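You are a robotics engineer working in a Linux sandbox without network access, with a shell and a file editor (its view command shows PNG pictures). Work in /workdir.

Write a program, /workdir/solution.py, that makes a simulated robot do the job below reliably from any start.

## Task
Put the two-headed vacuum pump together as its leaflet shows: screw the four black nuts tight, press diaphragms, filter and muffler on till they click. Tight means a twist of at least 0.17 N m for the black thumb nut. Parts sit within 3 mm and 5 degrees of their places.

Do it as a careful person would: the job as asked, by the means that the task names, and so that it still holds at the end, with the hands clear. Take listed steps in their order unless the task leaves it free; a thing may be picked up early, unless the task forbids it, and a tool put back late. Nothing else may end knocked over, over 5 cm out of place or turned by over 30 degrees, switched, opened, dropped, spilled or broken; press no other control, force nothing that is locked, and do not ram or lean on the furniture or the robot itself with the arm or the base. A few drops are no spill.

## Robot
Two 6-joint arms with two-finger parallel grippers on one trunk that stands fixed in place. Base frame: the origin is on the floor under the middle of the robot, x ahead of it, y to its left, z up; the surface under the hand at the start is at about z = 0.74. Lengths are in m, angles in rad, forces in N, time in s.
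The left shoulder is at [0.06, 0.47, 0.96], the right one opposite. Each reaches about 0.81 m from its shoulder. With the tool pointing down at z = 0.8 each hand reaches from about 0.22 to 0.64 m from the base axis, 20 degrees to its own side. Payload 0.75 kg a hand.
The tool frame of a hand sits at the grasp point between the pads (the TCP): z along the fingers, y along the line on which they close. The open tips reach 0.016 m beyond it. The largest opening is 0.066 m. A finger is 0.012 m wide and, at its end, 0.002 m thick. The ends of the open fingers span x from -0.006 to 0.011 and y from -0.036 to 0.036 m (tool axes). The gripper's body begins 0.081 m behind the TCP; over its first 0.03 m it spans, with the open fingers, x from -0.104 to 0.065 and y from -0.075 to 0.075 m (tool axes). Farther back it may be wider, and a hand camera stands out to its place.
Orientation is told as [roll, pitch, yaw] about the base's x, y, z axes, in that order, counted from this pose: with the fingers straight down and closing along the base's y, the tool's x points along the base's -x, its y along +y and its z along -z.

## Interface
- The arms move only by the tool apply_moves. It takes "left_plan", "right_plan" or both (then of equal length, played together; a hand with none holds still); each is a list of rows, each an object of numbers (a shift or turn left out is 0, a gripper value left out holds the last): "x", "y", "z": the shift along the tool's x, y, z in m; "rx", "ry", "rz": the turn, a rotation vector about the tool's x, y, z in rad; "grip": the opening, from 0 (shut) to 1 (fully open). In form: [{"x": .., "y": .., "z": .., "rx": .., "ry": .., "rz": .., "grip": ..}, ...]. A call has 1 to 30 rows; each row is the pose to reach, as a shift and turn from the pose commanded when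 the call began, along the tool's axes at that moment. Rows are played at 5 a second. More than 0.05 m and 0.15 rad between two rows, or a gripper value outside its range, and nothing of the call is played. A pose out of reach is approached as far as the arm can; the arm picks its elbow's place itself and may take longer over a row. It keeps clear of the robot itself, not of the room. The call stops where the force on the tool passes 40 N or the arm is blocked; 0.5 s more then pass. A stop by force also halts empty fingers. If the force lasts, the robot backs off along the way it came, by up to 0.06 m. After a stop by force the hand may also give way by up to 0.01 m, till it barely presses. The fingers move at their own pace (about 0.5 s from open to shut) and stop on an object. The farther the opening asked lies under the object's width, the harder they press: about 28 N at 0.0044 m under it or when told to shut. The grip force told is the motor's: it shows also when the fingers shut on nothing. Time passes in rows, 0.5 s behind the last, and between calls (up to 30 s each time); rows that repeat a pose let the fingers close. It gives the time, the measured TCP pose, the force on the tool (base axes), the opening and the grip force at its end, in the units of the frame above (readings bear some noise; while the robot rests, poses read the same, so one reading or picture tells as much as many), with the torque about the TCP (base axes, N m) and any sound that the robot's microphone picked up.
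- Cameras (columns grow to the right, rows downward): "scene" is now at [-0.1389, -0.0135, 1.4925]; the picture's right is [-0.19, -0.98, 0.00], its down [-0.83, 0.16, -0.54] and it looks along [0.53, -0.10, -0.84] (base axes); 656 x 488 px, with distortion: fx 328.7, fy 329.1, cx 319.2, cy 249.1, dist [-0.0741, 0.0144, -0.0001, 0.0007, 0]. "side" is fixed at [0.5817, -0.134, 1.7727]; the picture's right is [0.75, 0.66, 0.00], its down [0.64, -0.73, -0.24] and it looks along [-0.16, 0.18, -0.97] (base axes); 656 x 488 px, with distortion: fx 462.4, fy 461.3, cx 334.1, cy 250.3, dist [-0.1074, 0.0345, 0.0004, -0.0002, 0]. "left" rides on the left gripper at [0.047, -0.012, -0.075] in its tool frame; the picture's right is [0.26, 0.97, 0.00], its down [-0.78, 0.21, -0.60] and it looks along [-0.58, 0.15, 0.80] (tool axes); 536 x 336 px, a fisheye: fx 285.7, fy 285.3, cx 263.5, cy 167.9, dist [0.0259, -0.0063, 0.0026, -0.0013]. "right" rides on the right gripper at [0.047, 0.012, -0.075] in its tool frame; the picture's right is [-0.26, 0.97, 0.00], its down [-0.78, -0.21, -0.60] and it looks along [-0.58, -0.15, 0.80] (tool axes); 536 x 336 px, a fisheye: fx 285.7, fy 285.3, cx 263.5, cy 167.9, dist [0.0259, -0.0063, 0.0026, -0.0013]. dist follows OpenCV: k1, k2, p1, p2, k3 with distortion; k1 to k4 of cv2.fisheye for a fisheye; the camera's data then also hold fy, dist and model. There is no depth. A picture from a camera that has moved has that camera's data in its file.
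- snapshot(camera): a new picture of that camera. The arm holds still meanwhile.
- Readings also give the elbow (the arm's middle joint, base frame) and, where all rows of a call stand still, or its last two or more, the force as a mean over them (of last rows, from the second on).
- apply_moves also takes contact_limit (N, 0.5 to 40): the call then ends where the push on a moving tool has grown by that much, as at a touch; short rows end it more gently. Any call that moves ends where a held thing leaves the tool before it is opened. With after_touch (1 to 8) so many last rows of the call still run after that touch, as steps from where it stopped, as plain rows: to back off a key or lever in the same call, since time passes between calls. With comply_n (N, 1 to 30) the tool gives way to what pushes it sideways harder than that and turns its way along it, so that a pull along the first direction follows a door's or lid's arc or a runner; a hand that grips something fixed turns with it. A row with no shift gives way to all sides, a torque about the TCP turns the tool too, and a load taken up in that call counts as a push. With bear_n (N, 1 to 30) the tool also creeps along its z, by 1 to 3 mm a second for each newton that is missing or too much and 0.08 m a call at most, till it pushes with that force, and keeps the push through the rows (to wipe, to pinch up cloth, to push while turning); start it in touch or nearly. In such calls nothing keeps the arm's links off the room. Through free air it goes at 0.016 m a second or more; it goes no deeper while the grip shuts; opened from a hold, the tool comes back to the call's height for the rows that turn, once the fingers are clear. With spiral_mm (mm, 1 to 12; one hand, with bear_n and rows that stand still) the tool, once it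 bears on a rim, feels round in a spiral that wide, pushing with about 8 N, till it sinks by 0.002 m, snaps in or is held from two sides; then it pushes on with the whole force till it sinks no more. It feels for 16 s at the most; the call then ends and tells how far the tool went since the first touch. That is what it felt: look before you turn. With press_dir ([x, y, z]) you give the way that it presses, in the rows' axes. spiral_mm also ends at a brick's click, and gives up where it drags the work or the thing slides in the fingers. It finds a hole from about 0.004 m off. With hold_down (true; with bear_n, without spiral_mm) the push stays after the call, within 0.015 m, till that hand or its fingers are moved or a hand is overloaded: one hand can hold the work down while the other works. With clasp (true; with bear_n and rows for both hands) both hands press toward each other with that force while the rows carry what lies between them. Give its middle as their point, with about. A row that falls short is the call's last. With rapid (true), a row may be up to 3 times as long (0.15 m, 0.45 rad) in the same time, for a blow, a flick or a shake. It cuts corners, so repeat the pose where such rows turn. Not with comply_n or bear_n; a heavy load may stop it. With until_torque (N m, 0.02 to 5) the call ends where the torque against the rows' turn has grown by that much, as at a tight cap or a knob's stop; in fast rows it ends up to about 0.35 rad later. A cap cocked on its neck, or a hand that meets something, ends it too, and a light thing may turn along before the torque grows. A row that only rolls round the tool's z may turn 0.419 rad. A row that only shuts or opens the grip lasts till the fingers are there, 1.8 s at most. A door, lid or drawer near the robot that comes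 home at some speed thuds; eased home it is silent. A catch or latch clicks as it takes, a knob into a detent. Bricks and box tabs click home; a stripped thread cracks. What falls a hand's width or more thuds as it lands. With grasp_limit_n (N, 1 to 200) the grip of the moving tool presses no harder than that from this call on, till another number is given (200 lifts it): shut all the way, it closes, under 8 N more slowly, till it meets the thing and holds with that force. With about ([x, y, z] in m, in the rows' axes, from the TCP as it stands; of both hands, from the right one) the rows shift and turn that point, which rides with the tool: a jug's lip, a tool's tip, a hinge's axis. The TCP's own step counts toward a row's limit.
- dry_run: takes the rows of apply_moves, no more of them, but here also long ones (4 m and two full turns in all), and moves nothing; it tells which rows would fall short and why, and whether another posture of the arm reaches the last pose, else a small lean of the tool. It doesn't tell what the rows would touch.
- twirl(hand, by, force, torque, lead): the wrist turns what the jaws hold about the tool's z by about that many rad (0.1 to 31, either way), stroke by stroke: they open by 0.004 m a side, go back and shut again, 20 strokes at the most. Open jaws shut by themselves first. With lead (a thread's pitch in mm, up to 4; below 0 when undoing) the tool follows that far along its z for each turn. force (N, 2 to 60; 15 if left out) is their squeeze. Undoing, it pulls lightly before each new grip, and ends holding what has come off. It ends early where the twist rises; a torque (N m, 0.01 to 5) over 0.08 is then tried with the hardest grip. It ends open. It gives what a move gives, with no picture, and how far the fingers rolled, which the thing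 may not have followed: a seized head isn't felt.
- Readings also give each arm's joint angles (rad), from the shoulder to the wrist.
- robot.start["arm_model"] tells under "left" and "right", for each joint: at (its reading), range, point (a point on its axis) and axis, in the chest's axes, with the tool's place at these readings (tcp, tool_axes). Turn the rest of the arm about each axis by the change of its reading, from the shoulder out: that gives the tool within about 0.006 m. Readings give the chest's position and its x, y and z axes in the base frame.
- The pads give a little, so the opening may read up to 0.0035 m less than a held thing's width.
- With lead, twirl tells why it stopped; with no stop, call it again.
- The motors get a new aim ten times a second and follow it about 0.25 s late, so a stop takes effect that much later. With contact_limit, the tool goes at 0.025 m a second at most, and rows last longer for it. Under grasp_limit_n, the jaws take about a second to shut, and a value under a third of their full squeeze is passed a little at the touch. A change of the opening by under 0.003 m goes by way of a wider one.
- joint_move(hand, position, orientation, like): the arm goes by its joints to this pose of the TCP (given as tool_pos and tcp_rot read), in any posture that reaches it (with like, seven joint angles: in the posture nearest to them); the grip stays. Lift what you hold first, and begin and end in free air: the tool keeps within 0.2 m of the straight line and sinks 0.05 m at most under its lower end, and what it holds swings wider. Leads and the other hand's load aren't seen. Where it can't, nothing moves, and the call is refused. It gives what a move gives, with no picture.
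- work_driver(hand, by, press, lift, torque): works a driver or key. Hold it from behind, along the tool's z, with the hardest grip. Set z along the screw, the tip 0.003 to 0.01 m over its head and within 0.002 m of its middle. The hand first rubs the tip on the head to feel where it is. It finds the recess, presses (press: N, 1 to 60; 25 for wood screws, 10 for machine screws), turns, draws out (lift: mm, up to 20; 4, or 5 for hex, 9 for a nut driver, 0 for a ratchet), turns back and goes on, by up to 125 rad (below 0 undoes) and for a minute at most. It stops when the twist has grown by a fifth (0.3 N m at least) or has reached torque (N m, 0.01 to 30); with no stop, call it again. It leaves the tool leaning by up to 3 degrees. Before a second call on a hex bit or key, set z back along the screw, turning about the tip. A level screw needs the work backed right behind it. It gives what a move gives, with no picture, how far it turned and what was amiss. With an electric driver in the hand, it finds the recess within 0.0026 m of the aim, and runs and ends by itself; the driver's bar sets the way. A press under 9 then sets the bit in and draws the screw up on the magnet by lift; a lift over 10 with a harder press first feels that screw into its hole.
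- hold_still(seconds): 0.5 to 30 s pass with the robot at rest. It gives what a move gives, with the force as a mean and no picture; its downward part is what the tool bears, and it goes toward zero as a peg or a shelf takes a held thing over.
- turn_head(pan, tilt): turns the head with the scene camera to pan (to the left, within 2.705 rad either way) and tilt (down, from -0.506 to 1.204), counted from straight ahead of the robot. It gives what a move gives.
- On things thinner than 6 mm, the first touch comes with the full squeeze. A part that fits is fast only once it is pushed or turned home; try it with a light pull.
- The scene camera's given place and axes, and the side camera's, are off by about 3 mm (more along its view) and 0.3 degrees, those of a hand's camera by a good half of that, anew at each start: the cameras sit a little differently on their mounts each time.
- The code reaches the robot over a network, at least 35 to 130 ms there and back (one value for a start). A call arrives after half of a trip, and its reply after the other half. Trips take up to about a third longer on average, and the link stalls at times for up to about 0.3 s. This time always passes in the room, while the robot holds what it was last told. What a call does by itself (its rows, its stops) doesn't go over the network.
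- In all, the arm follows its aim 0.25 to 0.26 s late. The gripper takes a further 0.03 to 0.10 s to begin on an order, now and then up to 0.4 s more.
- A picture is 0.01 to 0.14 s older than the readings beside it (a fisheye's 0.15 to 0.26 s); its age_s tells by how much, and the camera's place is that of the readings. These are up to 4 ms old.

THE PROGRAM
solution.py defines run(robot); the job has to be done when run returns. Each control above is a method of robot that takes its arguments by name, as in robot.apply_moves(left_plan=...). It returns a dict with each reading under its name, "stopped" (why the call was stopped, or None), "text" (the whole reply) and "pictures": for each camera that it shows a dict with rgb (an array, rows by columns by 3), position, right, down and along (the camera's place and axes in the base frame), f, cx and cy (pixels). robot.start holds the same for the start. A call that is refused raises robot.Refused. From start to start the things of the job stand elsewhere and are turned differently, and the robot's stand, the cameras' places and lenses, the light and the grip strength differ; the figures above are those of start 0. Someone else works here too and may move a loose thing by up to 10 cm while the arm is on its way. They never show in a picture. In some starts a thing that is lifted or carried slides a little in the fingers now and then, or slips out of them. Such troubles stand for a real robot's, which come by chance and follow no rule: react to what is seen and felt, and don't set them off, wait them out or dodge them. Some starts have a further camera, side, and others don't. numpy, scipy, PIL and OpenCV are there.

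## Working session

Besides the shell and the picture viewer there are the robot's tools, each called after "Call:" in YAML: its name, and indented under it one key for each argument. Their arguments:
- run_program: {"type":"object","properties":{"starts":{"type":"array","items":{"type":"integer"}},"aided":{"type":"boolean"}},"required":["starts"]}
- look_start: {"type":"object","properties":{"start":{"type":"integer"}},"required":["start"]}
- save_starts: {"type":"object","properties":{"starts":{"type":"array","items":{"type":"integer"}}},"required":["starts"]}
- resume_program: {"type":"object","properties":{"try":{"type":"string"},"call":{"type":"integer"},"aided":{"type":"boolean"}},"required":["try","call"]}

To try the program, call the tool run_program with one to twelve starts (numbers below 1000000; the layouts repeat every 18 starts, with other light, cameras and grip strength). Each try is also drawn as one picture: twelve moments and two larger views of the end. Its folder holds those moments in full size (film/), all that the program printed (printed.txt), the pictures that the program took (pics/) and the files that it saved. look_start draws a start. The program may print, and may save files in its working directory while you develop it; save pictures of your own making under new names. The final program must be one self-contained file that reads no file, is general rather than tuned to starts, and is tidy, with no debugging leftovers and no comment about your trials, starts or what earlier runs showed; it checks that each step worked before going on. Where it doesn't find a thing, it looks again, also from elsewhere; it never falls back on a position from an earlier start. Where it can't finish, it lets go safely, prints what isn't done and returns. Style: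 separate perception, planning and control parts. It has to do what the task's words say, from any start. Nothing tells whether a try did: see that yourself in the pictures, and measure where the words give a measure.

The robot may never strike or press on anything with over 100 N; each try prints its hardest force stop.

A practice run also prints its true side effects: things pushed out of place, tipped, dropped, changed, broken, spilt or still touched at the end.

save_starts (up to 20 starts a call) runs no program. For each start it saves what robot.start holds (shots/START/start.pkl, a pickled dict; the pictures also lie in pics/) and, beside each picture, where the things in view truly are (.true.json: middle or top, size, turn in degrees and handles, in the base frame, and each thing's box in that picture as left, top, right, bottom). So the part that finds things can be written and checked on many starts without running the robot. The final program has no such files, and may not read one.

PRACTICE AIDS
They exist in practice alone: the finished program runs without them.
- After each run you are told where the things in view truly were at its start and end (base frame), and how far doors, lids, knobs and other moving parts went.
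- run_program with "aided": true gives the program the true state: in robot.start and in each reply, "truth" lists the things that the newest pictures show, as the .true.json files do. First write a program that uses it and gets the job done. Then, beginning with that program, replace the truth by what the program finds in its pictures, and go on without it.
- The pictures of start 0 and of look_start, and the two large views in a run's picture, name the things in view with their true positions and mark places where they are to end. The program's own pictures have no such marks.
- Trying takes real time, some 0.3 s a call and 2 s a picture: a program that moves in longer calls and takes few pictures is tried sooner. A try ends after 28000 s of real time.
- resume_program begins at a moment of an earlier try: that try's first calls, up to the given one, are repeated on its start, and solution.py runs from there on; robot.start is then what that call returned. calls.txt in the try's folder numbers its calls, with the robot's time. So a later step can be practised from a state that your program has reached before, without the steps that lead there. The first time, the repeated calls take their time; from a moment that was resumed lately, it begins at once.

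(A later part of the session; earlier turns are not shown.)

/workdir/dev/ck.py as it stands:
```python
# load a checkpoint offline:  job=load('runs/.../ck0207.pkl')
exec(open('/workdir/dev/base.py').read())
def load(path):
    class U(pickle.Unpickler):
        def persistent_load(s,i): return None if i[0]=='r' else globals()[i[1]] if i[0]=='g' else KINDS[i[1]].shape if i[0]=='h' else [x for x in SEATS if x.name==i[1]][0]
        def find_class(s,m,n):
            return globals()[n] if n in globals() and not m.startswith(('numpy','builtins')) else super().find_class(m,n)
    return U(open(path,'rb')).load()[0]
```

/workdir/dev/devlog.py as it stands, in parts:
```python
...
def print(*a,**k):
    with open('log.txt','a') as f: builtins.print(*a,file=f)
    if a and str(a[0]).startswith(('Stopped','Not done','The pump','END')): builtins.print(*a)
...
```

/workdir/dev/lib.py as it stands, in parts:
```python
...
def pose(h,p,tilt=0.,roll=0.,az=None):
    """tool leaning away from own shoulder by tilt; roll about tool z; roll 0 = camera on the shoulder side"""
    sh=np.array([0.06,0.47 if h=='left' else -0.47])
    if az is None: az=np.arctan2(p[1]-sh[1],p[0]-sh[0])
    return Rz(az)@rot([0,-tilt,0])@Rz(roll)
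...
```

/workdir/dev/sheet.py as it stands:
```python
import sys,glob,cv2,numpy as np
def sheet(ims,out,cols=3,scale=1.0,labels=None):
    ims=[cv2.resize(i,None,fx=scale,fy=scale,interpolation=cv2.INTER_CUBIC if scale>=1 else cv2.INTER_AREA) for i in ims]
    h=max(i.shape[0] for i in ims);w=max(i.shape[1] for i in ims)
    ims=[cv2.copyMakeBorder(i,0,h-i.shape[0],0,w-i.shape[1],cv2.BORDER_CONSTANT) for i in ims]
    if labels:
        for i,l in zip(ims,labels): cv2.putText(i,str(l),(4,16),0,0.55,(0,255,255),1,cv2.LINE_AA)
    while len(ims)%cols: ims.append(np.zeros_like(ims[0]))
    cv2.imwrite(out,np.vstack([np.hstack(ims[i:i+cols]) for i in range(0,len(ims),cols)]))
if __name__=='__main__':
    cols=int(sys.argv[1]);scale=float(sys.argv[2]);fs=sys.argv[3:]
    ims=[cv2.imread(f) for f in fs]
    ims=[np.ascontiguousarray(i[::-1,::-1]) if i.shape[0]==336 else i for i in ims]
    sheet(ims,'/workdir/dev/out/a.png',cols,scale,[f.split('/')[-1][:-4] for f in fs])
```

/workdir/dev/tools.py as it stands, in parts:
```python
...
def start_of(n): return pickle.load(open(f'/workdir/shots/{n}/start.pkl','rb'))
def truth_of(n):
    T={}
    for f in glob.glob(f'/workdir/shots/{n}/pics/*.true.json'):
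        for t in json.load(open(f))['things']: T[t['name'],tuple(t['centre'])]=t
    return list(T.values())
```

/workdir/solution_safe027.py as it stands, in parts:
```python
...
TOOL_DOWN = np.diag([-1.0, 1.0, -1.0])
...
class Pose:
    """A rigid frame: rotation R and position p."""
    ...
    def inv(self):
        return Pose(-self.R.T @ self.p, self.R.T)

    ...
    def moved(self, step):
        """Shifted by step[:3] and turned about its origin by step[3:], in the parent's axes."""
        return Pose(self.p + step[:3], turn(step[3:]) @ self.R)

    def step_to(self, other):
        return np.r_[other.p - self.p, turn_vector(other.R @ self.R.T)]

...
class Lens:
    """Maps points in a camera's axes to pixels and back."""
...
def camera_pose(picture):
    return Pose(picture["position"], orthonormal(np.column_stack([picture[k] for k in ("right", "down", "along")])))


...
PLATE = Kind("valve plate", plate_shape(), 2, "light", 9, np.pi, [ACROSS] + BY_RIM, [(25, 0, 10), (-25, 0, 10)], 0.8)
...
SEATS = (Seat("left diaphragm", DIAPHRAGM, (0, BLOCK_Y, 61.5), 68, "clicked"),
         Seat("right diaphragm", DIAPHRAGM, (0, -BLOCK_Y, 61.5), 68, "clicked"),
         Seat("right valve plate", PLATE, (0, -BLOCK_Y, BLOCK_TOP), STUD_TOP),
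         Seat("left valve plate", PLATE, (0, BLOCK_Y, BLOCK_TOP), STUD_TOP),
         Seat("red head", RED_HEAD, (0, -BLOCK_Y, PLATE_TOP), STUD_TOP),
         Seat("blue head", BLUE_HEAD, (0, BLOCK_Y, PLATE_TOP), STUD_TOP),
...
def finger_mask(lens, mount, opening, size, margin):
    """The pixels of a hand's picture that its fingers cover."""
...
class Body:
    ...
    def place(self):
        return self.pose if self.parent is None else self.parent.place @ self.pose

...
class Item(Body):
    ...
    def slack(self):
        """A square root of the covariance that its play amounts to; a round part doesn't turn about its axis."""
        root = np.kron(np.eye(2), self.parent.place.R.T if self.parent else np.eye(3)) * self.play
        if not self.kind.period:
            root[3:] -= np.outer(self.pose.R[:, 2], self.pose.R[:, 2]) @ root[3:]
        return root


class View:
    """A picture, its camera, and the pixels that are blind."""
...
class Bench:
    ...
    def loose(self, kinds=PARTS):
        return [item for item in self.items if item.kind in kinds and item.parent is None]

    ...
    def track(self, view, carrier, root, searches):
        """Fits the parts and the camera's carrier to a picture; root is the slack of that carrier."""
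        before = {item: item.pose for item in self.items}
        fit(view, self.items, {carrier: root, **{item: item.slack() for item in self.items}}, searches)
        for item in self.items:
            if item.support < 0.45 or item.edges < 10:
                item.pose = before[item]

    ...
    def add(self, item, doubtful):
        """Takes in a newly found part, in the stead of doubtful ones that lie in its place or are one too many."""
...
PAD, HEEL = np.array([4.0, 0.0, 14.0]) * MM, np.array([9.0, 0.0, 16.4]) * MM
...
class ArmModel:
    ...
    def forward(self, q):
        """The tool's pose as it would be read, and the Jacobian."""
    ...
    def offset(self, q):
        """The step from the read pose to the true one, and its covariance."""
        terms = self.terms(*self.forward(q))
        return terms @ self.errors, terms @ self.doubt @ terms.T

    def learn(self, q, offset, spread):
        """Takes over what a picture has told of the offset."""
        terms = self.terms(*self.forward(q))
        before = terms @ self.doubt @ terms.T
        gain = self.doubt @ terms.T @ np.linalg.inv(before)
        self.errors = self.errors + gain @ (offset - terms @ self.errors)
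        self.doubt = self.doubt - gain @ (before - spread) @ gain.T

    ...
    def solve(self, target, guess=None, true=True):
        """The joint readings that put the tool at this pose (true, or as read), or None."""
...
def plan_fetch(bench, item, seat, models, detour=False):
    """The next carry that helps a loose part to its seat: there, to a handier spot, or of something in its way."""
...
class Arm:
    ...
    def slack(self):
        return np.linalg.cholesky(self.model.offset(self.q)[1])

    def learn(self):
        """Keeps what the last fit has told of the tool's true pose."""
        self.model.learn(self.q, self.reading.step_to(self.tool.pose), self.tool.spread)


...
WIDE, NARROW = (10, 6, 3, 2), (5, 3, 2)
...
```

```bash
cd /workdir; for r in runs/0*; do f=$r/log.txt; [ -f $f ] || f=$r/printed.txt; n=$(grep -cE "no longer where|did not close" $f); if [ "$n" != 0 ]; then echo "== $r"; grep -E "no longer where|did not close|GONE|NEW" $f | sed -E 's/ jump \[[^]]*\]//' | cut -c1-200 | head -12; fi; done
```

```text
== runs/015_start1
Stopped: the fingers did not close on the black thumb nut.
== runs/021_start1
 look v0009 t16.2 l plat49:0.7 nut26:0.4 | NEW inlet filter [ 619.85 -335.64]
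 look v0011 t19.3 l nut26:0.3 | NEW pump diaphragm [ 654.63 -147.76]
right diaphragm: the fingers did not close on the black thumb nut; trying again
 look v0065 t102.2 r  | GONE pump diaphragm [ 653.78 -150.9 ]
right diaphragm: the pump diaphragm is no longer where it was; trying again
 look v0068 t104.8 r driv121:0.7 | NEW pump diaphragm [ 661.29 -139.97]
== runs/021_start6
 look v0049 t69.7 r  | GONE pump diaphragm [ 669.08 -192.4 ]
right diaphragm: the pump diaphragm is no longer where it was; trying again
== runs/023_start13
 look v0011 t19.9 l B0.83  | NEW pump diaphragm [639.67 -95.47]
 look v0900 t1625.5 l B0.75  | GONE exhaust muffler [699.08 264.22]
exhaust muffler: the exhaust muffler is no longer where it was; trying again
== runs/024_start34
 look v0009 t16.0 r B0.87  | NEW inlet filter [ 634.63 -313.05]
 look v0013 t23.2 r B0.78  | NEW pump diaphragm [638.57  66.98]
right valve plate: the valve plate is no longer where it was; trying again.
== runs/025_start6
 look v0028 t39.7 l B0.79  | NEW black thumb nut [405.41 136.48]
 look v0045 t62.9 l B0.75  | NEW black thumb nut [388.01  93.35]
 look v0085 t117.1 l B0.87  | NEW black thumb nut [338.83   6.93]
 look v0138 t228.0 r B0.88 plat44:0.6 pipe26:0.3 | NEW inlet filter [383.35  31.69]
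 look v0155 t257.6 l B0.75  | NEW pump diaphragm [417.17 240.34]
 look v0174 t292.2 r B0.82  | NEW pump diaphragm [ 392.72 -172.07]
 look v0212 t344.8 l B0.80 pipe66:0.3 | NEW black thumb nut [417.04 116.41]
 look v0258 t435.1 r B0.61 driv167:0.6 pipe142:0.1 | GONE exhaust muffler [324.48 -41.93]
TROUBLE the link pipe is no longer where it was
link pipe: the link pipe is no longer where it was; trying again.
TROUBLE the exhaust muffler is no longer where it was
exhaust muffler: the exhaust muffler is no longer where it was; trying again.
== runs/026_start38
left valve plate: the fingers did not close on the valve plate; trying again.
left valve plate: the valve plate is no longer where it was; trying again.
== runs/026_start40
 look v0016 t27.5 l B0.75  | GONE pump diaphragm [671.49 167.06]
left diaphragm: the pump diaphragm is no longer where it was; trying again.
== runs/026_start41
 look v0009 t16.6 l B0.88  | NEW black thumb nut [343.91 -27.4 ]
 look v0011 t19.9 l B0.84  | NEW inlet filter [ 547.35 -350.04]
 look v0016 t28.3 l B0.75  | NEW pump diaphragm [634.26 114.47] | GONE pump diaphragm [624.87 137.04]
left diaphragm: the pump diaphragm is no longer where it was; trying again.
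 look v0019 t31.0 l B0.87  | NEW pump diaphragm [653.35  63.57] | GONE pump diaphragm [634.26 114.47]
== runs/026_start43
 look v0037 t56.7 l B0.80 diap124:0.6 | grip  at [  0.2  70.8  61.3  -0.6  -0.6 -45. ] TRUE [ 0. 70. 61.] yaw -42 tilt 0 h15 | GONE inlet filter [ 763.13 -266.46]
 look v0075 t108.5 r B0.83  | NEW inlet filter [ 760.35 -266.25]
inlet filter: the pump drive is no longer where it was; trying again.
== runs/026_start50
 look v0011 t20.6 l B0.79  | NEW pump diaphragm [ 637.06 -123.48]
 look v0016 t29.7 l B0.80  | NEW pump diaphragm [660.52  45.75] | GONE pump diaphragm [657.61 106.8 ]
left diaphragm: the pump diaphragm is no longer where it was; trying again.
 look v0019 t32.5 l B0.75  | NEW pump diaphragm [661.36  34.75] | GONE pump diaphragm [660.52  45.75]
== runs/027_start51
far right nut: the black thumb nut is no longer where it was; trying again.
```

```bash
cd /workdir; grep -n "call 117" -B14 -A32 runs/026_start38/log.txt | cut -c1-260
```

```text
37- look v0081 t111.7 r B0.68 jump [-0.  -0.2 -0.1  0.   0.   0. ] driv35:0.6
38- look v0084 t114.2 r B0.65 jump [-0.  -0.3  0.   0.   0.   0. ] driv31:0.5
39- look v0088 t118.3 r B0.69 jump [-0.   0.2  0.1  0.   0.   0. ] driv38:0.6 plat293:1.0 | grip [ 5.7 -0.2 19.5] at [  17.7 -167.6   14.    -0.1   -0.2  174. ] TRUE [  18. -166.   14.] yaw -6 tilt 0 h10
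40- look v0091 t122.2 r B0.78 jump [ 0.1  0.3  0.6 -0.1 -0.1 -0. ] plat293:0.9 diap64:0.5 | grip [ 5.7 -0.2 19.5] at [ -0.1 -70.2 121.9  -0.6  -0.3 179.9] TRUE [ -1. -70. 121.] yaw 0 tilt 0 h11
41- look v0093 t124.2 r B0.75 jump [-0.1  0.1  0.1  0.   0.   0. ] plat293:0.9 diap74:0.5 | grip [ 5.7 -0.2 19.5] at [   0.8  -69.9  105.3    0.5    0.2 -179.9] TRUE [  1. -70. 105.] yaw 0 tilt 0 h10
42-    settle c95 True [  0.1 -70.2 102.8] F [ 3.  2. -7.]
43-    press c97 3 [ -1.2 -70.6  92.7] F [-19. -17.  -1.]
44-    press c99 1.5 [ -0.4 -70.7  65.8] F [2. 2. 6.]
45- look v0102 t134.7 r B0.79 jump [ 0.2  0.5 -0.1  0.  -0.   0.1] plat213:1.0 diap76:0.5 diap52:0.4 | grip  at [  -0.2  -70.3   66.1   -0.2   -0.  -179.9] TRUE [  0. -70.  66.] yaw 0 tilt 0 h10
46-== CHECKPOINT 102 t134.7 cpu13 wall158 secure right valve plate
47-== CHECKPOINT 102 t134.7 cpu17 wall162 left valve plate: valve plate from [557. 132.] L cost 21 tilt 8 hold 1 to [415. 180. 740.]
48- look v0107 t148.0 l B0.83 jump [-0.3  0.5 -0.4  0.1 -0.2 -0. ] 
49- look v0109 t149.4 l B0.72 jump [ 0.1  0.   0.  -0.  -0.  -0. ] driv39:0.7
50- look v0114 t154.5 l B0.69 jump [ 0.1 -0.1  0.1 -0.  -0.  -0. ] driv41:0.6 plat184:0.6
51:   ! call 117 t=157.7 stopped in row 1 (left hand): the force on the tool passed its limit at 40 N (the readings are from after the stop); the commanded pose is now the measured one ['stopped in row 1 (left hand): the force on the tool passed its limit at 4
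52-left valve plate: the fingers did not close on the valve plate; trying again.
53- look v0120 t161.4 l B0.78 jump [-0.  -0.3  0.2  0.1 -0.1  0.2] plat170:0.5 diap46:0.5
54-== CHECKPOINT 120 t161.4 cpu21 wall189 left valve plate: valve plate from [563. 128.] L cost 21 tilt 12 hold 1 to [415. 180. 740.]
55- look v0124 t168.2 l B0.68 jump [-0.9  0.3 -0.1  0.  -0.  -0. ] plat171:0.6
56- look v0126 t169.9 l B0.67 jump [ 0.1  0.2 -0.3 -0.  -0.1 -0. ] driv41:0.6 plat179:0.6
57- look v0131 t174.3 l B0.64 jump [-0.  -0.   0.2  0.   0.  -0. ] driv41:0.5 plat198:0.0
58-left valve plate: the valve plate is no longer where it was; trying again.
59- look v0134 t177.0 l B0.79 jump [ 0.3 -0.   0.3 -0.  -0.1  0.1] diap42:0.5
60- overlook v0137 [(' drive', 536.0, -20.0), (' plate', 536.0, -90.0), ('p head', 532.0, -290.0), ('p head', 551.0, 231.0), ('k pipe', 413.0, 1.0), ('phragm', 536.0, 51.0), ('phragm', 534.0, -90.0), ('filter', 618.0, -303.0), ('uffler', 695.0, 263.0), ('mb nu
61-== CHECKPOINT 137 t182.4 cpu29 wall218 left valve plate: valve plate from [579. 126.] L cost 22 tilt 16 hold 1 to [415. 180. 740.]
62- look v0140 t194.6 l B0.80 jump [-0.4  0.1 -0.4  0.1 -0.1  0.1] 
63- look v0142 t196.2 l B0.67 jump [ 0.2  0.1 -0.1 -0.   0.   0. ] driv45:0.6
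64- look v0145 t198.6 l B0.64 jump [ 0.   0.1  0.3 -0.  -0.  -0. ] driv44:0.5
65- look v0149 t202.2 l B0.61 jump [-0.2  0.2 -0.4 -0.1  0.  -0. ] driv52:0.5 plat167:0.9 | grip [  5.9 -18.8  20.1] at [ 41.6 146.2  13.6   0.3   0.1   1.5] TRUE [ 43. 144.  14.] yaw 1 tilt 0 h10
66- look v0153 t206.3 l B0.59 jump [-1.   0.4 -0.7  0.2  0.  -0.1] plat170:1.0 | grip [  5.9 -18.9  20.2] at [-124.   200.2   11.8    0.3   -0.2    0.2] TRUE [-121.  198.   10.] yaw 0 tilt 0 h11
67-    press c155 0.0 [-119.2  197.9    1.4] F [-11.   9.   7.]
68- look v0158 t212.6 l B0.72 jump [ 0.7 -0.3 -1.1 -0.1 -0.2  0.2] 
69-== CHECKPOINT 158 t212.6 cpu30 wall254 left valve plate: valve plate from [419. 177.] L cost 6 tilt 28 hold 0 to [536.  50. 806.]
70- look v0162 t215.8 l B0.82 jump [-0.2  0.1 -0.6  0.2  0.1 -0. ] 
71- look v0164 t217.4 l B0.75 jump [ 0.1 -0.4 -0.2 -0.1 -0.  -0. ] 
72- look v0167 t219.8 l B0.75 jump [ 0.   0.   0.1  0.  -0.   0. ] 
73- look v0172 t225.0 l B0.74 jump [ 0.1 -0.   0.3 -0.1 -0.   0. ] plat310:1.0 | grip [ 6.9 -0.  19.4] at [-115.9  194.6   17.3   -0.8   -0.     0.8] TRUE [-115.  193.   16.] yaw 1 tilt 1 h11
74- look v0175 t229.5 l B0.86 jump [-0.7 -0.4  0.6 -0.  -0.1 -0. ] plat310:0.7 | grip [ 6.9 -0.  19.4] at [ -0.2  69.4 119.4  -0.2  -0.2   0.1] TRUE [  1.  69. 119.] yaw 0 tilt 0 h10
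75- look v0177 t231.5 l B0.82 jump [ 0.1 -0.   0.1  0.   0.   0. ] plat309:0.7 | grip [ 6.9 -0.  19.4] at [  0.3  72.4 100.9   0.3   0.3   0.4] TRUE [  1.  72. 100.] yaw 0 tilt 1 h11
76-    settle c178 True [ -0.3  70.7 101.3] F [ 25. -28.  -4.]
77-    press c180 3 [-2.3 72.  89.3] F [-15.  18.  -1.]
78-    press c182 1.5 [-1.1 70.5 66.3] F [ 14. -16.  10.]
79- look v0185 t241.9 l B0.91 jump [ 0.4 -0.4  0.1  0.   0.1 -0. ] diap29:0.4 plat215:1.0 | grip  at [-0.1 69.7 66.1 -0.1 -0.1  0.3] TRUE [ 0. 69. 66.] yaw 0 tilt 0 h10
80-== CHECKPOINT 185 t241.9 cpu33 wall295 secure left valve plate
81-== CHECKPOINT 185 t241.9 cpu38 wall301 red head: red pump head from [550. 231.] L cost 11 tilt 16 hold 0 to [325. -80. 740.]
82- look v0188 t251.5 l B0.71 jump [-0.   0.  -0.4 -0.  -0.2  0. ] driv29:0.7
83- look v0190 t253.1 l B0.76 jump [ 0.1 -0.2 -0.3  0.  -0.   0. ] 
```

```bash
cd /workdir; python3 dev/sheet.py 2 0.8 runs/026_start38/v0109.jpg runs/026_start38/v0114.jpg runs/026_start38/v0120.jpg runs/026_start38/v0126.jpg runs/026_start38/v0131.jpg runs/026_start38/v0134.jpg; sed -n 105,135p runs/026_start38/calls.txt
```

```text
105 147.0 s apply_moves
106 148.0 s apply_moves
107 148.1 s snapshot
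108 149.4 s apply_moves
109 149.5 s snapshot
110 150.9 s apply_moves
111 151.9 s apply_moves
112 153.5 s apply_moves
113 154.5 s apply_moves
114 154.6 s snapshot
115 155.8 s apply_moves
116 156.8 s apply_moves
117 157.7 s apply_moves
118 159.8 s apply_moves
119 161.4 s apply_moves
120 161.5 s snapshot
121 166.3 s apply_moves
122 167.2 s joint_move
123 168.2 s apply_moves
124 168.3 s snapshot
125 169.9 s apply_moves
126 170.0 s snapshot
127 171.3 s apply_moves
128 172.3 s apply_moves
129 173.3 s apply_moves
130 174.3 s apply_moves
131 174.4 s snapshot
132 175.4 s apply_moves
133 177.0 s apply_moves
134 177.2 s snapshot
135 178.9 s apply_moves
```

View /workdir/dev/out/a.png

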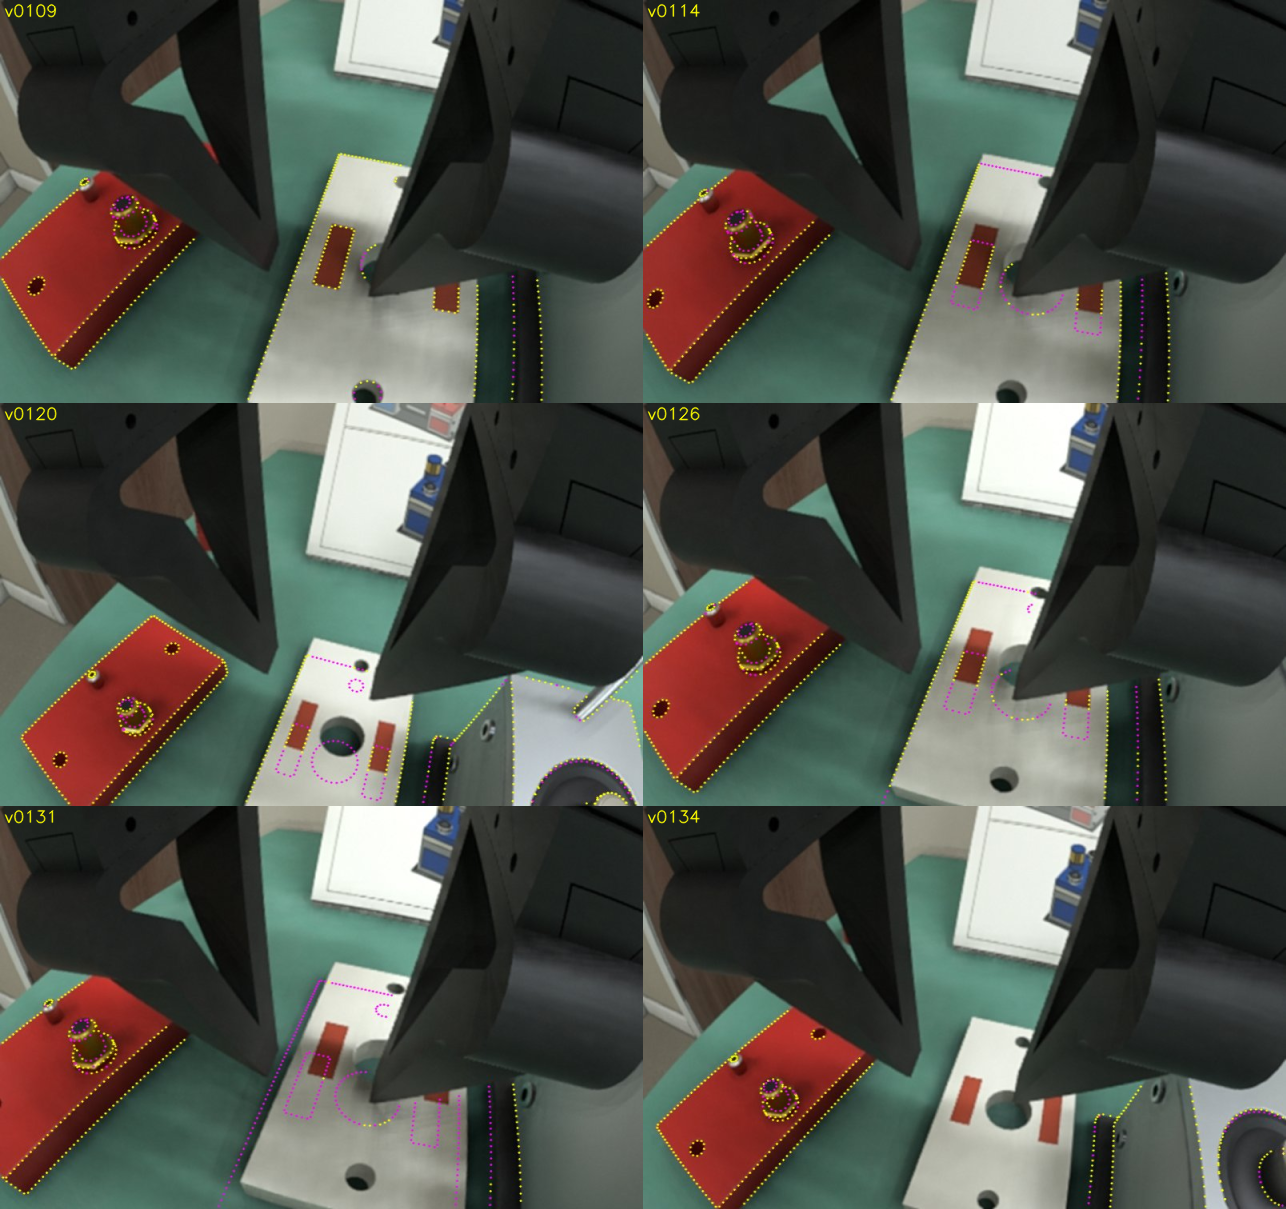

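```bash
cd /workdir; cat dev/base.py; cat dev/tools.py | head -70; ls runs/026_start38/pics | head -8; ls runs/026_start38/pics | wc -l; cat runs/026_start38/pics/$(ls runs/026_start38/pics | grep json | sed -n 10p)
```

```text
import glob,pickle,sys,json,time,os
sys.path.insert(0,'/workdir/dev')
for _f in sorted(glob.glob('/workdir/src/*.py')): exec(compile(open(_f).read(),_f,'exec'))
exec(compile(open('/workdir/dev/tools.py').read(),'tools.py','exec'))
import glob,pickle,sys,json,time,os
sys.path.insert(0,'/workdir/dev')
from sheet import sheet
np.set_printoptions(precision=2,suppress=True,linewidth=190)
def overlay(view,items,scale=1):
    im=cv2.resize(view.rgb[:,:,::-1].astype(np.uint8),None,fx=scale,fy=scale,interpolation=cv2.INTER_CUBIC)
    E=Edges(view,items)
    o,w=E.match(2)
    for p,a,b in zip(E.pixels,o,w):
        c=(0,255,255) if b>0.2 and abs(a)<1 else (255,0,255)
        cv2.circle(im,tuple(np.round(((p+.5)*scale-.5)*16).astype(int)),int(8*min(scale,2)),c,-1,cv2.LINE_AA,4)
    return np.ascontiguousarray(im[::-1,::-1]) if view.lens.fisheye else im
KINDS={k.name:k for k in (DRIVE,PLATE,BLUE_HEAD,RED_HEAD,PIPE,DIAPHRAGM,NUT,FILTER,MUFFLER)}
def true_pose(t): return level([t['centre'][0],t['centre'][1],t['foot_top_z'][0]],np.radians(t['yaw']+90))
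def mm6(v): return np.r_[v[:3]*1e3,np.degrees(v[3:])].round(1)
def start_of(n): return pickle.load(open(f'/workdir/shots/{n}/start.pkl','rb'))
def truth_of(n):
    T={}
    for f in glob.glob(f'/workdir/shots/{n}/pics/*.true.json'):
        for t in json.load(open(f))['things']: T[t['name'],tuple(t['centre'])]=t
    return list(T.values())
000_left.json
000_left.png
000_right.json
000_right.png
000_scene.json
000_scene.png
000_side.json
000_side.png
286
{"position": [0.5811, 0.1704, 0.8204], "right": [0.3048, 0.9478, -0.093], "down": [0.4631, -0.0622, 0.8842], "along": [0.8322, -0.3126, -0.4579], "f": 285.7, "cx": 263.5, "cy": 167.9, "fy": 285.3, "dist": [0.0259, -0.0063, 0.0026, -0.0013], "model": "fisheye", "age_s": 0.173}
```

```bash
cd /workdir; ls runs/026_start38/pics | grep json | tr '\n' ' ' | cut -c1-900; cat > dev/t2.py <<'E'
exec(open('/workdir/dev/ck.py').read())
def pic(run,name):
    d=json.load(open(f'/workdir/runs/{run}/pics/{name}.json')); d['rgb']=cv2.imread(f'/workdir/runs/{run}/pics/{name}.png')[:,:,::-1].copy(); return d
run='026_start38'
job=load(f'/workdir/runs/{run}/ck0102.pkl'); b=job.bench; arm=job.arms[0]
item=max(b.loose([PLATE]),key=lambda i:i.place.p[1])
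plan=plan_fetch(b,item,SEATS[3],job.models)
nominal=None
for name in sys.argv[1:]:
    p=pic(run,name); cam=camera_pose(p)
    if nominal is None:
        s=start_of(2); rd=Pose(s['left_tool_pos'], Rotation.from_euler("xyz", s['left_tcp_rot']).as_matrix() @ TOOL_DOWN); nominal=rd.inv@camera_pose(s['pictures']['left'])
    reading=cam@nominal.inv; q=arm.model.solve(reading,true=False)
    arm.tool.pose=reading.moved(arm.model.offset(q)[0]); arm.q=q; arm.reading=reading
    v=View(p,arm.camera,finger_mask(Lens(p),arm.mount,plan.hold.opening,p['rgb'].shape[:2],4))
    b.track(v,arm.tool,arm.slack(),WIDE); arm.learn()
    print(name,'tool-grip',mm6((item.place@plan.grip).step_to(arm.tool.pose)),'heel in plate',item.place.inv(arm.tool.pose(HEEL))*1e3,item.support)
E
```

```text
000_left.json 000_right.json 000_scene.json 000_side.json 008_scene.json 011_left.json 013_left.json 016_left.json 019_left.json 022_left.json 025_left.json 028_left.json 034_left.json 036_left.json 047_left.json 052_right.json 055_right.json 057_right.json 061_right.json 063_right.json 069_right.json 073_right.json 078_right.json 080_right.json 091_right.json 095_right.json 097_right.json 100_right.json 105_right.json 109_right.json 111_right.json 121_right.json 128_left.json 130_left.json 135_left.json 142_left.json 147_left.json 149_left.json 154_left.json 158_left.json 161_scene.json 165_left.json 167_left.json 170_left.json 174_left.json 179_left.json 184_left.json 188_left.json 191_left.json 194_left.json 199_left.json 203_left.json 205_left.json 214_left.json 217_left.json 219_left.json 221_left.json 227_left.json 231_left.json 237_left.json 243_right.json 245_right.json 250_right
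```

```bash
cd /workdir; ls shots | tr '\n' ' '; python3 dev/t2.py 128_left 130_left 135_left 147_left 149_left 154_left 165_left 167_left 170_left
```

```text
0 1 10 11 12 13 14 15 16 17 2 3 4 5 6 7 8 9 128_left tool-grip [-7.6  1.2 22.   1.   1.3 -0.3] heel in plate [-12.57  19.34  25.14] 0.9887640449438202
130_left tool-grip [-7.3  2.7  6.6  0.3  0.3 -0.2] heel in plate [-11.95  20.56   9.65] 0.9425287356321839
135_left tool-grip [ 2.1 -2.6  6.2 -0.2  0.2 -0.1] heel in plate [-2.71 14.83  9.2 ] 0.041025641025641026
147_left tool-grip [-6.5  0.5 37.4  0.2 -4.   0.1] heel in plate [-9.82 18.17 40.01] 0.5714285714285714
149_left tool-grip [-3.   0.7 11.9  0.2 -3.9  0.1] heel in plate [-6.44 18.3  14.54] 0.5869565217391305
154_left tool-grip [-0.2  0.1  7.  -0.5 -4.7  0. ] heel in plate [-3.37 17.44  9.51] 0.5128205128205128
165_left tool-grip [ 4.5 -1.  37.7  0.2 -8.1  0.8] heel in plate [ 2.35 16.35 39.94] 0.5268817204301075
167_left tool-grip [ 3.2 -0.3 11.9  0.1 -7.8  0.1] heel in plate [ 1.   17.15 14.21] 0.6116504854368932
170_left tool-grip [ 4.3 -0.5 -0.2  0.  -8.3  0.3] heel in plate [ 2.27 16.83  2.02] 0.6225490196078431
```

```bash
cd /workdir; sed -n 1,36p runs/026_start38/log.txt | cut -c1-200; awk '{print $3}' runs/026_start38/calls.txt | sort | uniq -c; grep -n joint_move runs/026_start38/calls.txt; sed -n 36,46p runs/026_start38/calls.txt;  sed -n 100,107p runs/026_start38/calls.txt
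```

```text
 overlook v0007 [(' drive', 536.0, -20.0), (' plate', 552.0, -185.0), (' plate', 556.0, 132.0), ('p head', 530.0, -288.0), ('p head', 550.0, 230.0), ('k pipe', 413.0, 1.0), ('phragm', 653.0, 144.0), (
== CHECKPOINT 7 t8.8 cpu4 wall16 left diaphragm: pump diaphragm from [653. 144.] L cost 7 tilt 28 hold 0 to [536.  51. 802.]
 look v0009 t16.6 l B0.89 jump [-4.6  2.5  3.  -1.5  0.   1.2] 
 look v0011 t19.4 l B0.82 jump [-1.5  1.  -1.9  0.2 -0.5  0.2] 
 look v0013 t23.4 l B0.89 jump [-1.2  0.   1.4 -0.6 -0.  -0.3] 
 look v0016 t27.8 l B0.82 jump [ 0.1  1.  -0.9 -0.  -0.1 -0. ] 
 look v0018 t29.4 l B0.81 jump [-0.1 -0.1 -0.   0.   0.   0. ] 
 look v0021 t31.8 l B0.80 jump [ 0.1  0.   0.2  0.   0.  -0. ] 
 look v0024 t34.4 l B0.83 jump [ 0. -0.  0. -0. -0.  0.] diap77:0.8 | grip [ 9.4  0.  22. ] at [117.4 164.4  15.2   0.3   0.1  89.7] TRUE [118. 163.  14.] yaw 24 tilt 0 h15
 look v0028 t40.5 l B0.88 jump [-0.5  0.  -0.2  0.1  0.1  0.1] diap77:0.9 | grip [ 9.1 -0.2 22.9] at [-2.3 71.  71.2  0.5  0.8 50.1] TRUE [-1. 69. 71.] yaw -15 tilt 1 h15
 look v0030 t42.1 l B0.85 jump [ 0.3 -0.4  0.4 -0.1 -0.1 -0. ] diap78:1.0 | grip [ 9.  -0.1 23. ] at [-0.6 68.9 71.3 -0.1  0.3 49.6] TRUE [ 0. 68. 71.] yaw -16 tilt 1 h15
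    settle c33 False [-0.1 71.2 68.8] F [-6.  4. -2.]
   ! call 34 t=46.5 None ['heard: snap']
    press c35 3 [-0.  71.  61.2] F [-17.  13.  14.]
    press c36 1.5 [-0.1 70.9 61.1] F [ 2. -0. 16.]
 look v0039 t51.7 l B0.85 jump [ 0.   0.3  0.3  0.1 -0.1  0. ] diap90:0.7 | grip  at [-0.  70.9 61.5 -1.   0.1 50. ] TRUE [ 0. 70. 61.] yaw -15 tilt 0 h15
== CHECKPOINT 39 t51.7 cpu7 wall65 secure left diaphragm
== CHECKPOINT 39 t51.7 cpu8 wall66 right diaphragm: pump diaphragm from [ 652. -201.] R cost 6 tilt 20 hold 0 to [536. -90. 802.]
 look v0043 t62.4 r B0.86 jump [-2.1  4.1  1.  -1.9  0.1 -2.6] 
 look v0045 t65.4 r B0.82 jump [-0.7  1.2 -0.   0.4 -0.1  0.3] diap26:0.5
 look v0047 t69.4 r B0.73 jump [-1.3  1.4 -0.8  0.1  0.4  0.3] diap54:0.5
 look v0050 t73.8 r B0.79 jump [-0.3 -0.1 -0.5  0.1 -0.2  0. ] 
 look v0052 t75.4 r B0.82 jump [ 0.   0.1  0.1  0.  -0.1 -0. ] filt36:0.6
 look v0057 t79.8 r B0.79 jump [ 0.2 -0.1  0.1 -0.1  0.  -0. ] 
 look v0061 t83.4 r B0.80 jump [-0.1 -0.  -0.   0.  -0.  -0. ] diap85:0.9 filt33:0.6 | grip [ 7.2 -0.1 23.3] at [ 118.9 -186.    16.    -0.4   -0.4   90.1] TRUE [ 119. -185.   16.] yaw -19 tilt 0 h15
 look v0065 t88.8 r B0.77 jump [-0.3  0.1 -0.5 -0.1 -0.2 -0.1] diap80:0.5 diap80:0.9 | grip [ 7.3 -0.1 23.3] at [ -0.3 -69.4  88.   -0.   -0.   79.8] TRUE [  0. -69.  88.] yaw -29 tilt 0 h15
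 look v0067 t90.6 r B0.72 jump [ 0.  -0.   0.5 -0.  -0.  -0. ] diap81:0.5 diap83:0.8 | grip [ 7.3 -0.1 23.1] at [  0.3 -69.   73.8  -0.2  -0.7  80. ] TRUE [  1. -69.  74.] yaw -29 tilt 0 h15
    settle c68 True [ -0.1 -69.8  71.5] F [-8. -7.  2.]
    press c70 3 [  1.4 -68.6  69.1] F [-16. -13.   5.]
    feel_round c71 0.0015 [ -0.5 -70.9  63.2] F [5. 2. 3.]
   ! call 72 t=102.1 None ['heard: snap']
    press c73 1.5 [ -0.3 -70.4  61.5] F [16. 12. -4.]
 look v0076 t105.9 r B0.83 jump [-0.2  0.2 -0.5 -0.  -0.   0.1] diap77:0.4 diap120:0.9 | grip  at [ -1.9 -70.4  64.3  -0.4  -0.4  79.9] TRUE [  0. -70.  61.] yaw -29 tilt 0 h15
== CHECKPOINT 76 t105.9 cpu11 wall125 secure right diaphragm
== CHECKPOINT 76 t105.9 cpu12 wall125 right valve plate: valve plate from [ 555. -186.] R cost 4 tilt 12 hold 0 to [536. -90. 806.]
 look v0079 t110.1 r B0.80 jump [-0.3 -0.1 -0.1 -0.2  0.1 -0. ] 
    534 s
2:2 2.8 s joint_move
4:4 6.5 s joint_move
122:122 167.2 s joint_move
36 49.1 s apply_moves
37 50.1 s apply_moves
38 51.7 s apply_moves
39 51.8 s snapshot
40 54.6 s apply_moves
41 58.8 s apply_moves
42 62.4 s apply_moves
43 62.5 s snapshot
44 65.4 s apply_moves
45 65.5 s snapshot
46 69.4 s apply_moves
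100 133.1 s apply_moves
101 134.7 s apply_moves
102 134.8 s snapshot
103 139.9 s apply_moves
104 143.5 s apply_moves
105 147.0 s apply_moves
106 148.0 s apply_moves
107 148.1 s snapshot
```

```bash
cd /workdir; cat > dev/t3.py <<'E'
exec(open('/workdir/dev/ck.py').read())
import glob
for run in sys.argv[1:]:
  print(run)
  for f in sorted(glob.glob(f'/workdir/runs/{run}/ck*.pkl')):
    job=load(f); o=[]
    for arm in job.arms:
        lag=arm.lag(arm.q); d=arm.order-arm.push-arm.q
        ex=d-np.clip(d,lag[0],lag[1])
        o.append(f"{arm.side[0]} ex {(ex*1e3).round().astype(int)} trim {(arm.trim*1e3).round().astype(int)[:,1:3].ravel()} z{arm.tool.pose.p[2]:.2f}")
    print(f[-10:-4],*o)
E
python3 dev/t3.py 026_start38
```

```text
026_start38
ck0007 l ex [ 0  0  4  0 -1  0] trim [0 0 0 0] z1.00 r ex [-1  1  0  0  0  0] trim [0 0 0 0] z1.00
ck0039 l ex [  0 -31   7   0   0   2] trim [-1 -1  0 -1] z0.85 r ex [-1  1  0  0  0  0] trim [0 0 0 0] z1.00
ck0076 l ex [  3 -30  12  -1   0  11] trim [-1 -1  0 -1] z0.99 r ex [ 0  0  0  0  0 -2] trim [0 1 3 0] z0.87
ck0102 l ex [  3 -30  12  -1   0  11] trim [-1 -1  0 -1] z0.99 r ex [ 0  0 -3  2  0 -3] trim [ 0  2  4 -1] z0.87
ck0120 l ex [ 0  0  0  1  4 -4] trim [-1  1  2  2] z0.82 r ex [-4  0  6  3 -3 -3] trim [ 0  2  4 -1] z1.00
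ck0137 l ex [ 0  0  0  1  0 -3] trim [-1  0  4  2] z1.00 r ex [-4  0  6  3 -3 -3] trim [ 0  2  4 -1] z1.00
ck0158 l ex [ 1  0  5 -2  0  0] trim [-2  1  1  2] z0.80 r ex [-4  0  6  3 -3 -3] trim [ 0  2  4 -1] z1.00
ck0185 l ex [ 0  0 -7  0  7 -1] trim [-2  0  0  3] z0.87 r ex [-4  0  6  3 -3 -3] trim [ 0  2  4 -1] z1.00
ck0206 l ex [ 2 -3  2  0  1  0] trim [-2  1 -1  3] z0.80 r ex [-4  0  6  3 -3 -3] trim [ 0  2  4 -1] z1.00
ck0249 l ex [ 0  0  2  0  0 -1] trim [-2  1 -1  3] z1.00 r ex [  0 -16   4   2  -4   0] trim [-6  2  1  0] z0.86
ck0271 l ex [ 0  0  2  0  0 -1] trim [-2  1 -1  3] z1.00 r ex [ 0 -4 -1  0  4  0] trim [-6  3 -2  1] z0.80
ck0299 l ex [ 0  0  0  0  0 -2] trim [-2  2 -2  1] z0.88 r ex [ 0  0  3  0  0 -2] trim [-6  3 -2  1] z1.00
ck0323 l ex [ 0 -4  9  0  0  0] trim [-2  3 -2  3] z0.90 r ex [ 0  0  3  0  0 -2] trim [-6  3 -2  1] z1.00
ck0353 l ex [0 0 0 0 3 0] trim [-1  1  0  2] z0.90 r ex [ 0  0  3  0  0 -2] trim [-6  3 -2  1] z1.00
ck0379 l ex [-3  0  1  0  2  0] trim [-1  1  0  2] z1.00 r ex [ 0 -8  0  0  0  0] trim [-6  4 -3  1] z0.89
ck0412 l ex [-3  0  1  0  2  0] trim [-1  1  0  2] z1.00 r ex [ 0 -4 -2  0  0  1] trim [-8  4 -5  1] z0.89
ck0438 l ex [-3  0  1  0  2  0] trim [-1  1  0  2] z1.00 r ex [  0   0 -10   0   5   0] trim [-9  4 -7  2] z0.89
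ck0453 l ex [-3  0  5  0  0  0] trim [-1  1  0  2] z1.00 r ex [ 0 -4  0  0  0  2] trim [-9  4 -7  2] z0.91
ck0481 l ex [-3  0  5  0  0  0] trim [-1  1  0  2] z1.00 r ex [0 0 0 0 3 0] trim [-9  4 -7  3] z0.90
ck0502 l ex [ 0 -2  4 -4  0  7] trim [-1  0  1  2] z0.81 r ex [-1  0  1  0  1  0] trim [-9  4 -7  3] z1.00
ck0532 l ex [0 0 3 0 0 1] trim [-1  0  1  2] z1.00 r ex [  0   0 -10   0   3   1] trim [-9  4 -8  1] z0.89
```

```bash
cd /workdir; cat > dev/t3.py <<'E'
exec(open('/workdir/dev/ck.py').read())
import glob
A=[]
for run in sys.argv[1:]:
  o=[]
  for f in sorted(glob.glob(f'{run}/ck*.pkl')):
    job=load(f)
    arm=job.busy
    if not arm: continue
    lag=arm.lag(arm.q); d=arm.order-arm.push-arm.q
    ex=d-np.clip(d,lag[0],lag[1]); J=arm.model.forward(arm.q)[1]
    A.append(ex)
    o.append(f"{arm.side[0]}{np.linalg.norm(J[:3]@ex)*1e3:.0f}")
  print(run[-11:],*o, [ (a.trim*1e3).round().astype(int).tolist() for a in job.arms])
A=np.abs(A)*1e3
print(np.percentile(A,[50,75,90,97],axis=0))
E
python3 dev/t3.py runs/024_* runs/026_* runs/023_start13
```

```text
024_start27 l0 l4 r2 r2 r2 l2 l2 l2 r3 r1 l5 l1 l4 r5 r1 r1 l1 r2 r1 l3 l4 r2 [[[0, -4, 5, -1, -7, -1], [0, -3, 3, 0, -2, 3]], [[1, -4, 4, 7, -3, -4], [1, -2, 4, 6, 3, -2]]]
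024_start28 l3 l2 r3 r1 l2 l3 r1 r1 l1 l2 l4 r0 r2 r3 r0 r1 r2 l1 r3 [[[0, -2, 1, 1, 0, -2], [-1, -1, 0, 1, 5, -2]], [[-3, -1, 0, 4, 2, -1], [-2, 1, -1, 3, 4, -1]]]
024_start34 r1 l2 r1 l2 l1 r2 r1 l2 l1 l4 r2 r3 r5 r8 [[[-3, -9, 3, -6, -3, 3], [-1, -13, 2, -3, 2, 4]], [[0, -1, 2, 1, -3, -2], [0, -3, -2, 0, -1, 0]]]
024_start35 l2 r1 r2 r4 r5 r1 r5 r0 r1 l2 l2 r0 r1 l1 l3 l3 r2 r3 r1 r0 r1 r3 l3 r2 [[[-1, 0, 1, 0, -2, 0], [0, 0, -3, 3, 1, 0]], [[-1, 0, 3, 0, -4, 0], [0, -1, -3, 0, 1, -2]]]
026_start38 l17 r0 r1 l1 l2 l2 l2 r8 r2 l0 l2 l1 r5 r3 r3 r3 r1 l1 r4 [[[0, -1, 0, -4, -3, -1], [1, 1, 2, -1, 1, 1]], [[-2, -9, 4, 1, -4, 0], [-2, -8, 1, 3, -1, 0]]]
026_start39 l0 r1 r1 l0 l1 l4 r3 r2 l2 l2 l4 r3 r2 r1 r1 l1 r3 [[[-1, 1, 0, 1, -1, -1], [1, 0, 2, 1, -1, 0]], [[0, -1, 2, 2, -2, 0], [0, -3, 2, 1, 3, -1]]]
026_start40 l5 r2 r0 r4 l2 l2 r11 r5 l1 l1 l3 r1 r7 l6 r2 r1 l1 r3 [[[0, -2, 4, 2, -4, -1], [0, -3, 1, 1, 0, 0]], [[-2, -9, 1, 1, -1, -2], [-1, -8, 1, 2, 2, -3]]]
026_start41 l3 l1 r5 r2 r2 l0 l2 l1 r2 r0 l1 l4 l5 r4 r2 l1 r1 r2 l2 r3 [[[-1, -4, 4, -1, -2, 1], [1, -5, 6, -1, -1, 2]], [[-2, -3, 2, 1, 0, -1], [0, 0, -1, 2, 3, 3]]]
026_start43 l2 r2 r1 l3 l1 r1 r1 l1 l0 l3 r1 r2 r1 r1 r1 r1 l1 r2 [[[-1, -3, 1, -1, -2, -1], [0, -2, 2, -2, 0, 2]], [[0, -3, 0, -1, -2, 0], [1, 0, -1, 1, -1, 4]]]
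026_start44 l1 r1 r6 l2 l5 l2 r6 r1 l4 l1 l2 r1 r2 r1 r0 l1 r3 [[[0, -6, 7, 0, -6, 0], [1, -4, 3, -2, -2, 2]], [[-1, -4, 0, 0, -4, 3], [2, -1, 1, -2, 0, 2]]]
026_start47 l1 r2 r1 r4 l4 l3 l0 r5 r1 l1 l1 l0 r0 r1 r1 r5 r2 l0 r5 [[[0, -4, 4, -1, -2, 0], [0, -2, 0, -1, 2, 2]], [[0, -1, -1, 1, 1, 1], [2, 1, -1, 0, 1, 2]]]
026_start50 l0 r1 [[[0, 0, -1, 0, 1, 0], [0, 0, 0, 0, 0, 0]], [[0, 1, -2, -1, 1, 2], [0, 2, -1, -2, 3, 4]]]
023_start13 l2 l3 r1 r2 l2 l6 l2 r5 r2 l2 l1 l2 l2 l3 r2 r1 r1 r4 l4 r5 r1 l1 r9 [[[-1, -2, 1, -1, 1, 2], [1, -2, -4, -1, 4, 1]], [[-1, -2, 4, 1, -2, 0], [0, 0, -3, 1, 2, 0]]]
[[ 0.    1.8   1.34  0.    0.35  0.37]
 [ 0.88  4.36  5.06  0.85  3.47  1.75]
 [ 1.73  7.4   9.83  3.    7.04  3.6 ]
 [ 2.97 10.7  15.74  7.96 11.1   5.97]]
```

```bash
cd /workdir; grep -E "CHECKPOINT|overlook" runs/026_start40/log.txt | head -5 | cut -c1-420; grep -E "CHECKPOINT" runs/026_start41/log.txt | head -4 | cut -c1-220;  grep -E "CHECKPOINT" runs/026_start50/log.txt | head -5 | cut -c1-220; grep -E "CHECKPOINT|again" runs/024_start34/log.txt | head -12 | cut -c1-220; python3 - <<'E'
exec(open('/workdir/dev/base.py').read())
for n in range(18):
    T=truth_of(n); D={}
    for t in T: D.setdefault(t['name'],set()).add((round(t['centre'][0]*1e3),round(t['centre'][1]*1e3)))
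    print(n,*[f"{k.split()[-1][:4]}{sorted(v,key=lambda p:-p[1])}" for k,v in D.items() if k in ('pump diaphragm','inlet filter','exhaust muffler','valve plate','link pipe')])
E
```

```text
 overlook v0007 [(' drive', 541.0, -24.0), (' plate', 559.0, -181.0), (' plate', 571.0, 175.0), ('p head', 543.0, -277.0), ('p head', 439.0, 230.0), ('k pipe', 418.0, -14.0), ('phragm', 668.0, 167.0), ('phragm', 658.0, -141.0), ('filter', 640.0, -252.0), ('uffler', 681.0, 261.0), ('mb nut', 467.0, 117.0), ('mb nut', 347.0, 35.0), ('mb nut', 435.0, -117.0), ('mb nut', 377.0, -131.0)] missing []
== CHECKPOINT 7 t8.8 cpu4 wall14 left diaphragm: pump diaphragm from [668. 167.] L cost 8 tilt 32 hold 0 to [542.  46. 802.]
 overlook v0022 [(' drive', 541.0, -24.0), (' plate', 559.0, -181.0), (' plate', 571.0, 175.0), ('p head', 543.0, -277.0), ('p head', 439.0, 231.0), ('k pipe', 418.0, -14.0), ('phragm', 658.0, -142.0), ('filter', 640.0, -253.0), ('uffler', 682.0, 261.0), ('mb nut', 468.0, 117.0), ('mb nut', 347.0, 35.0), ('mb nut', 435.0, -117.0), ('mb nut', 376.0, -130.0), ('phragm', 626.0, 256.0)] missing []
== CHECKPOINT 22 t35.1 cpu8 wall45 left diaphragm: pump diaphragm from [626. 256.] L cost 5 tilt 20 hold 0 to [542.  46. 802.]
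== CHECKPOINT 49 t72.1 cpu10 wall86 secure left diaphragm
== CHECKPOINT 7 t8.8 cpu4 wall17 left diaphragm: pump diaphragm from [623. 135.] L cost 6 tilt 24 hold 0 to [538.  40. 802.]
== CHECKPOINT 19 t31.0 cpu19 wall52 left diaphragm: pump diaphragm from [653.  64.] L cost 20 tilt 48 hold 0 to [538.  40. 802.]
== CHECKPOINT 43 t73.6 cpu20 wall98 secure left diaphragm
== CHECKPOINT 43 t73.6 cpu22 wall100 right diaphragm: pump diaphragm from [ 576. -286.] R cost 4 tilt 12 hold 0 to [ 538. -100.  802.]
== CHECKPOINT 7 t9.1 cpu5 wall16 left diaphragm: pump diaphragm from [656. 107.] L cost 10 tilt 36 hold 0 to [543.  51. 802.]
== CHECKPOINT 19 t32.5 cpu21 wall54 left diaphragm: pump diaphragm from [ 637. -123.] R cost 13 tilt 44 hold 0 to [542.  51. 802.]
== CHECKPOINT 53 t90.0 cpu24 wall112 secure left diaphragm
0 plat[(576, 180), (539, -185)] pipe[(443, -18)] diap[(668, 145), (662, -94)] filt[(649, -210)] muff[(664, 228)]
1 plat[(532, 132), (535, -211)] pipe[(405, -34)] diap[(668, 112), (650, -146)] filt[(616, -333)] muff[(625, 212)]
2 plat[(562, 126), (559, -192)] pipe[(419, -5)] diap[(659, 138), (658, -210)] filt[(621, -306)] muff[(699, 257)]
3 plat[(566, 133), (548, -225)] pipe[(389, -8)] diap[(661, 103), (662, -206)] filt[(630, -326)] muff[(632, 251)]
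4 plat[(570, 174), (560, -182)] pipe[(418, -15)] diap[(669, 166), (659, -143)] filt[(639, -254)] muff[(681, 259)]
5 plat[(536, 140), (527, -176)] pipe[(421, -41)] diap[(628, 142), (578, -283)] filt[(549, -344)] muff[(668, 212)]
6 plat[(561, 147), (581, -201)] pipe[(431, -10)] diap[(607, 218), (668, -195)] filt[(608, -277)] muff[(669, 203)]
7 plat[(537, 142), (559, -200)] pipe[(403, -24)] diap[(665, 137), (669, -218)] filt[(757, -264)] muff[(690, 221)]
8 plat[(538, 134), (556, -192)] pipe[(391, -61)] diap[(633, 100), (663, -191)] filt[(639, -272)] muff[(675, 237)]
9 plat[(550, 146), (522, -196)] pipe[(394, -23)] diap[(646, 119), (649, -104)] filt[(630, -180)] muff[(684, 234)]
10 plat[(550, 144), (525, -192)] pipe[(434, -31)] diap[(655, 157), (648, -97)] filt[(735, -266)] muff[(632, 268)]
11 plat[(529, 131), (568, -178)] pipe[(413, -10)] diap[(665, 102), (668, -164)] filt[(693, -308)] muff[(719, 231)]
12 plat[(542, 153), (519, -201)] pipe[(443, -40)] diap[(640, 161), (670, -189)] filt[(606, -307)] muff[(664, 254)]
13 plat[(531, 134), (552, -192)] pipe[(442, -18)] diap[(642, 139), (633, -103)] filt[(662, -223)] muff[(695, 259)]
14 plat[(545, 137), (526, -190)] pipe[(443, -35)] diap[(655, 100), (636, -130)] filt[(698, -297)] muff[(677, 186)]
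15 plat[(566, 152), (548, -200)] pipe[(415, -17)] diap[(665, 139), (661, -162)] filt[(641, -325)] muff[(682, 251)]
16 plat[(560, 151), (525, -181)] pipe[(431, -29)] diap[(636, 70), (666, -200)] filt[(633, -310)] muff[(613, 262)]
17 plat[(578, 137), (541, -185)] pipe[(439, -14)] diap[(674, 103), (658, -180)] filt[(583, -325)] muff[(667, 173)]grep: runs/024_start34/log.txt: No such file or directory
```

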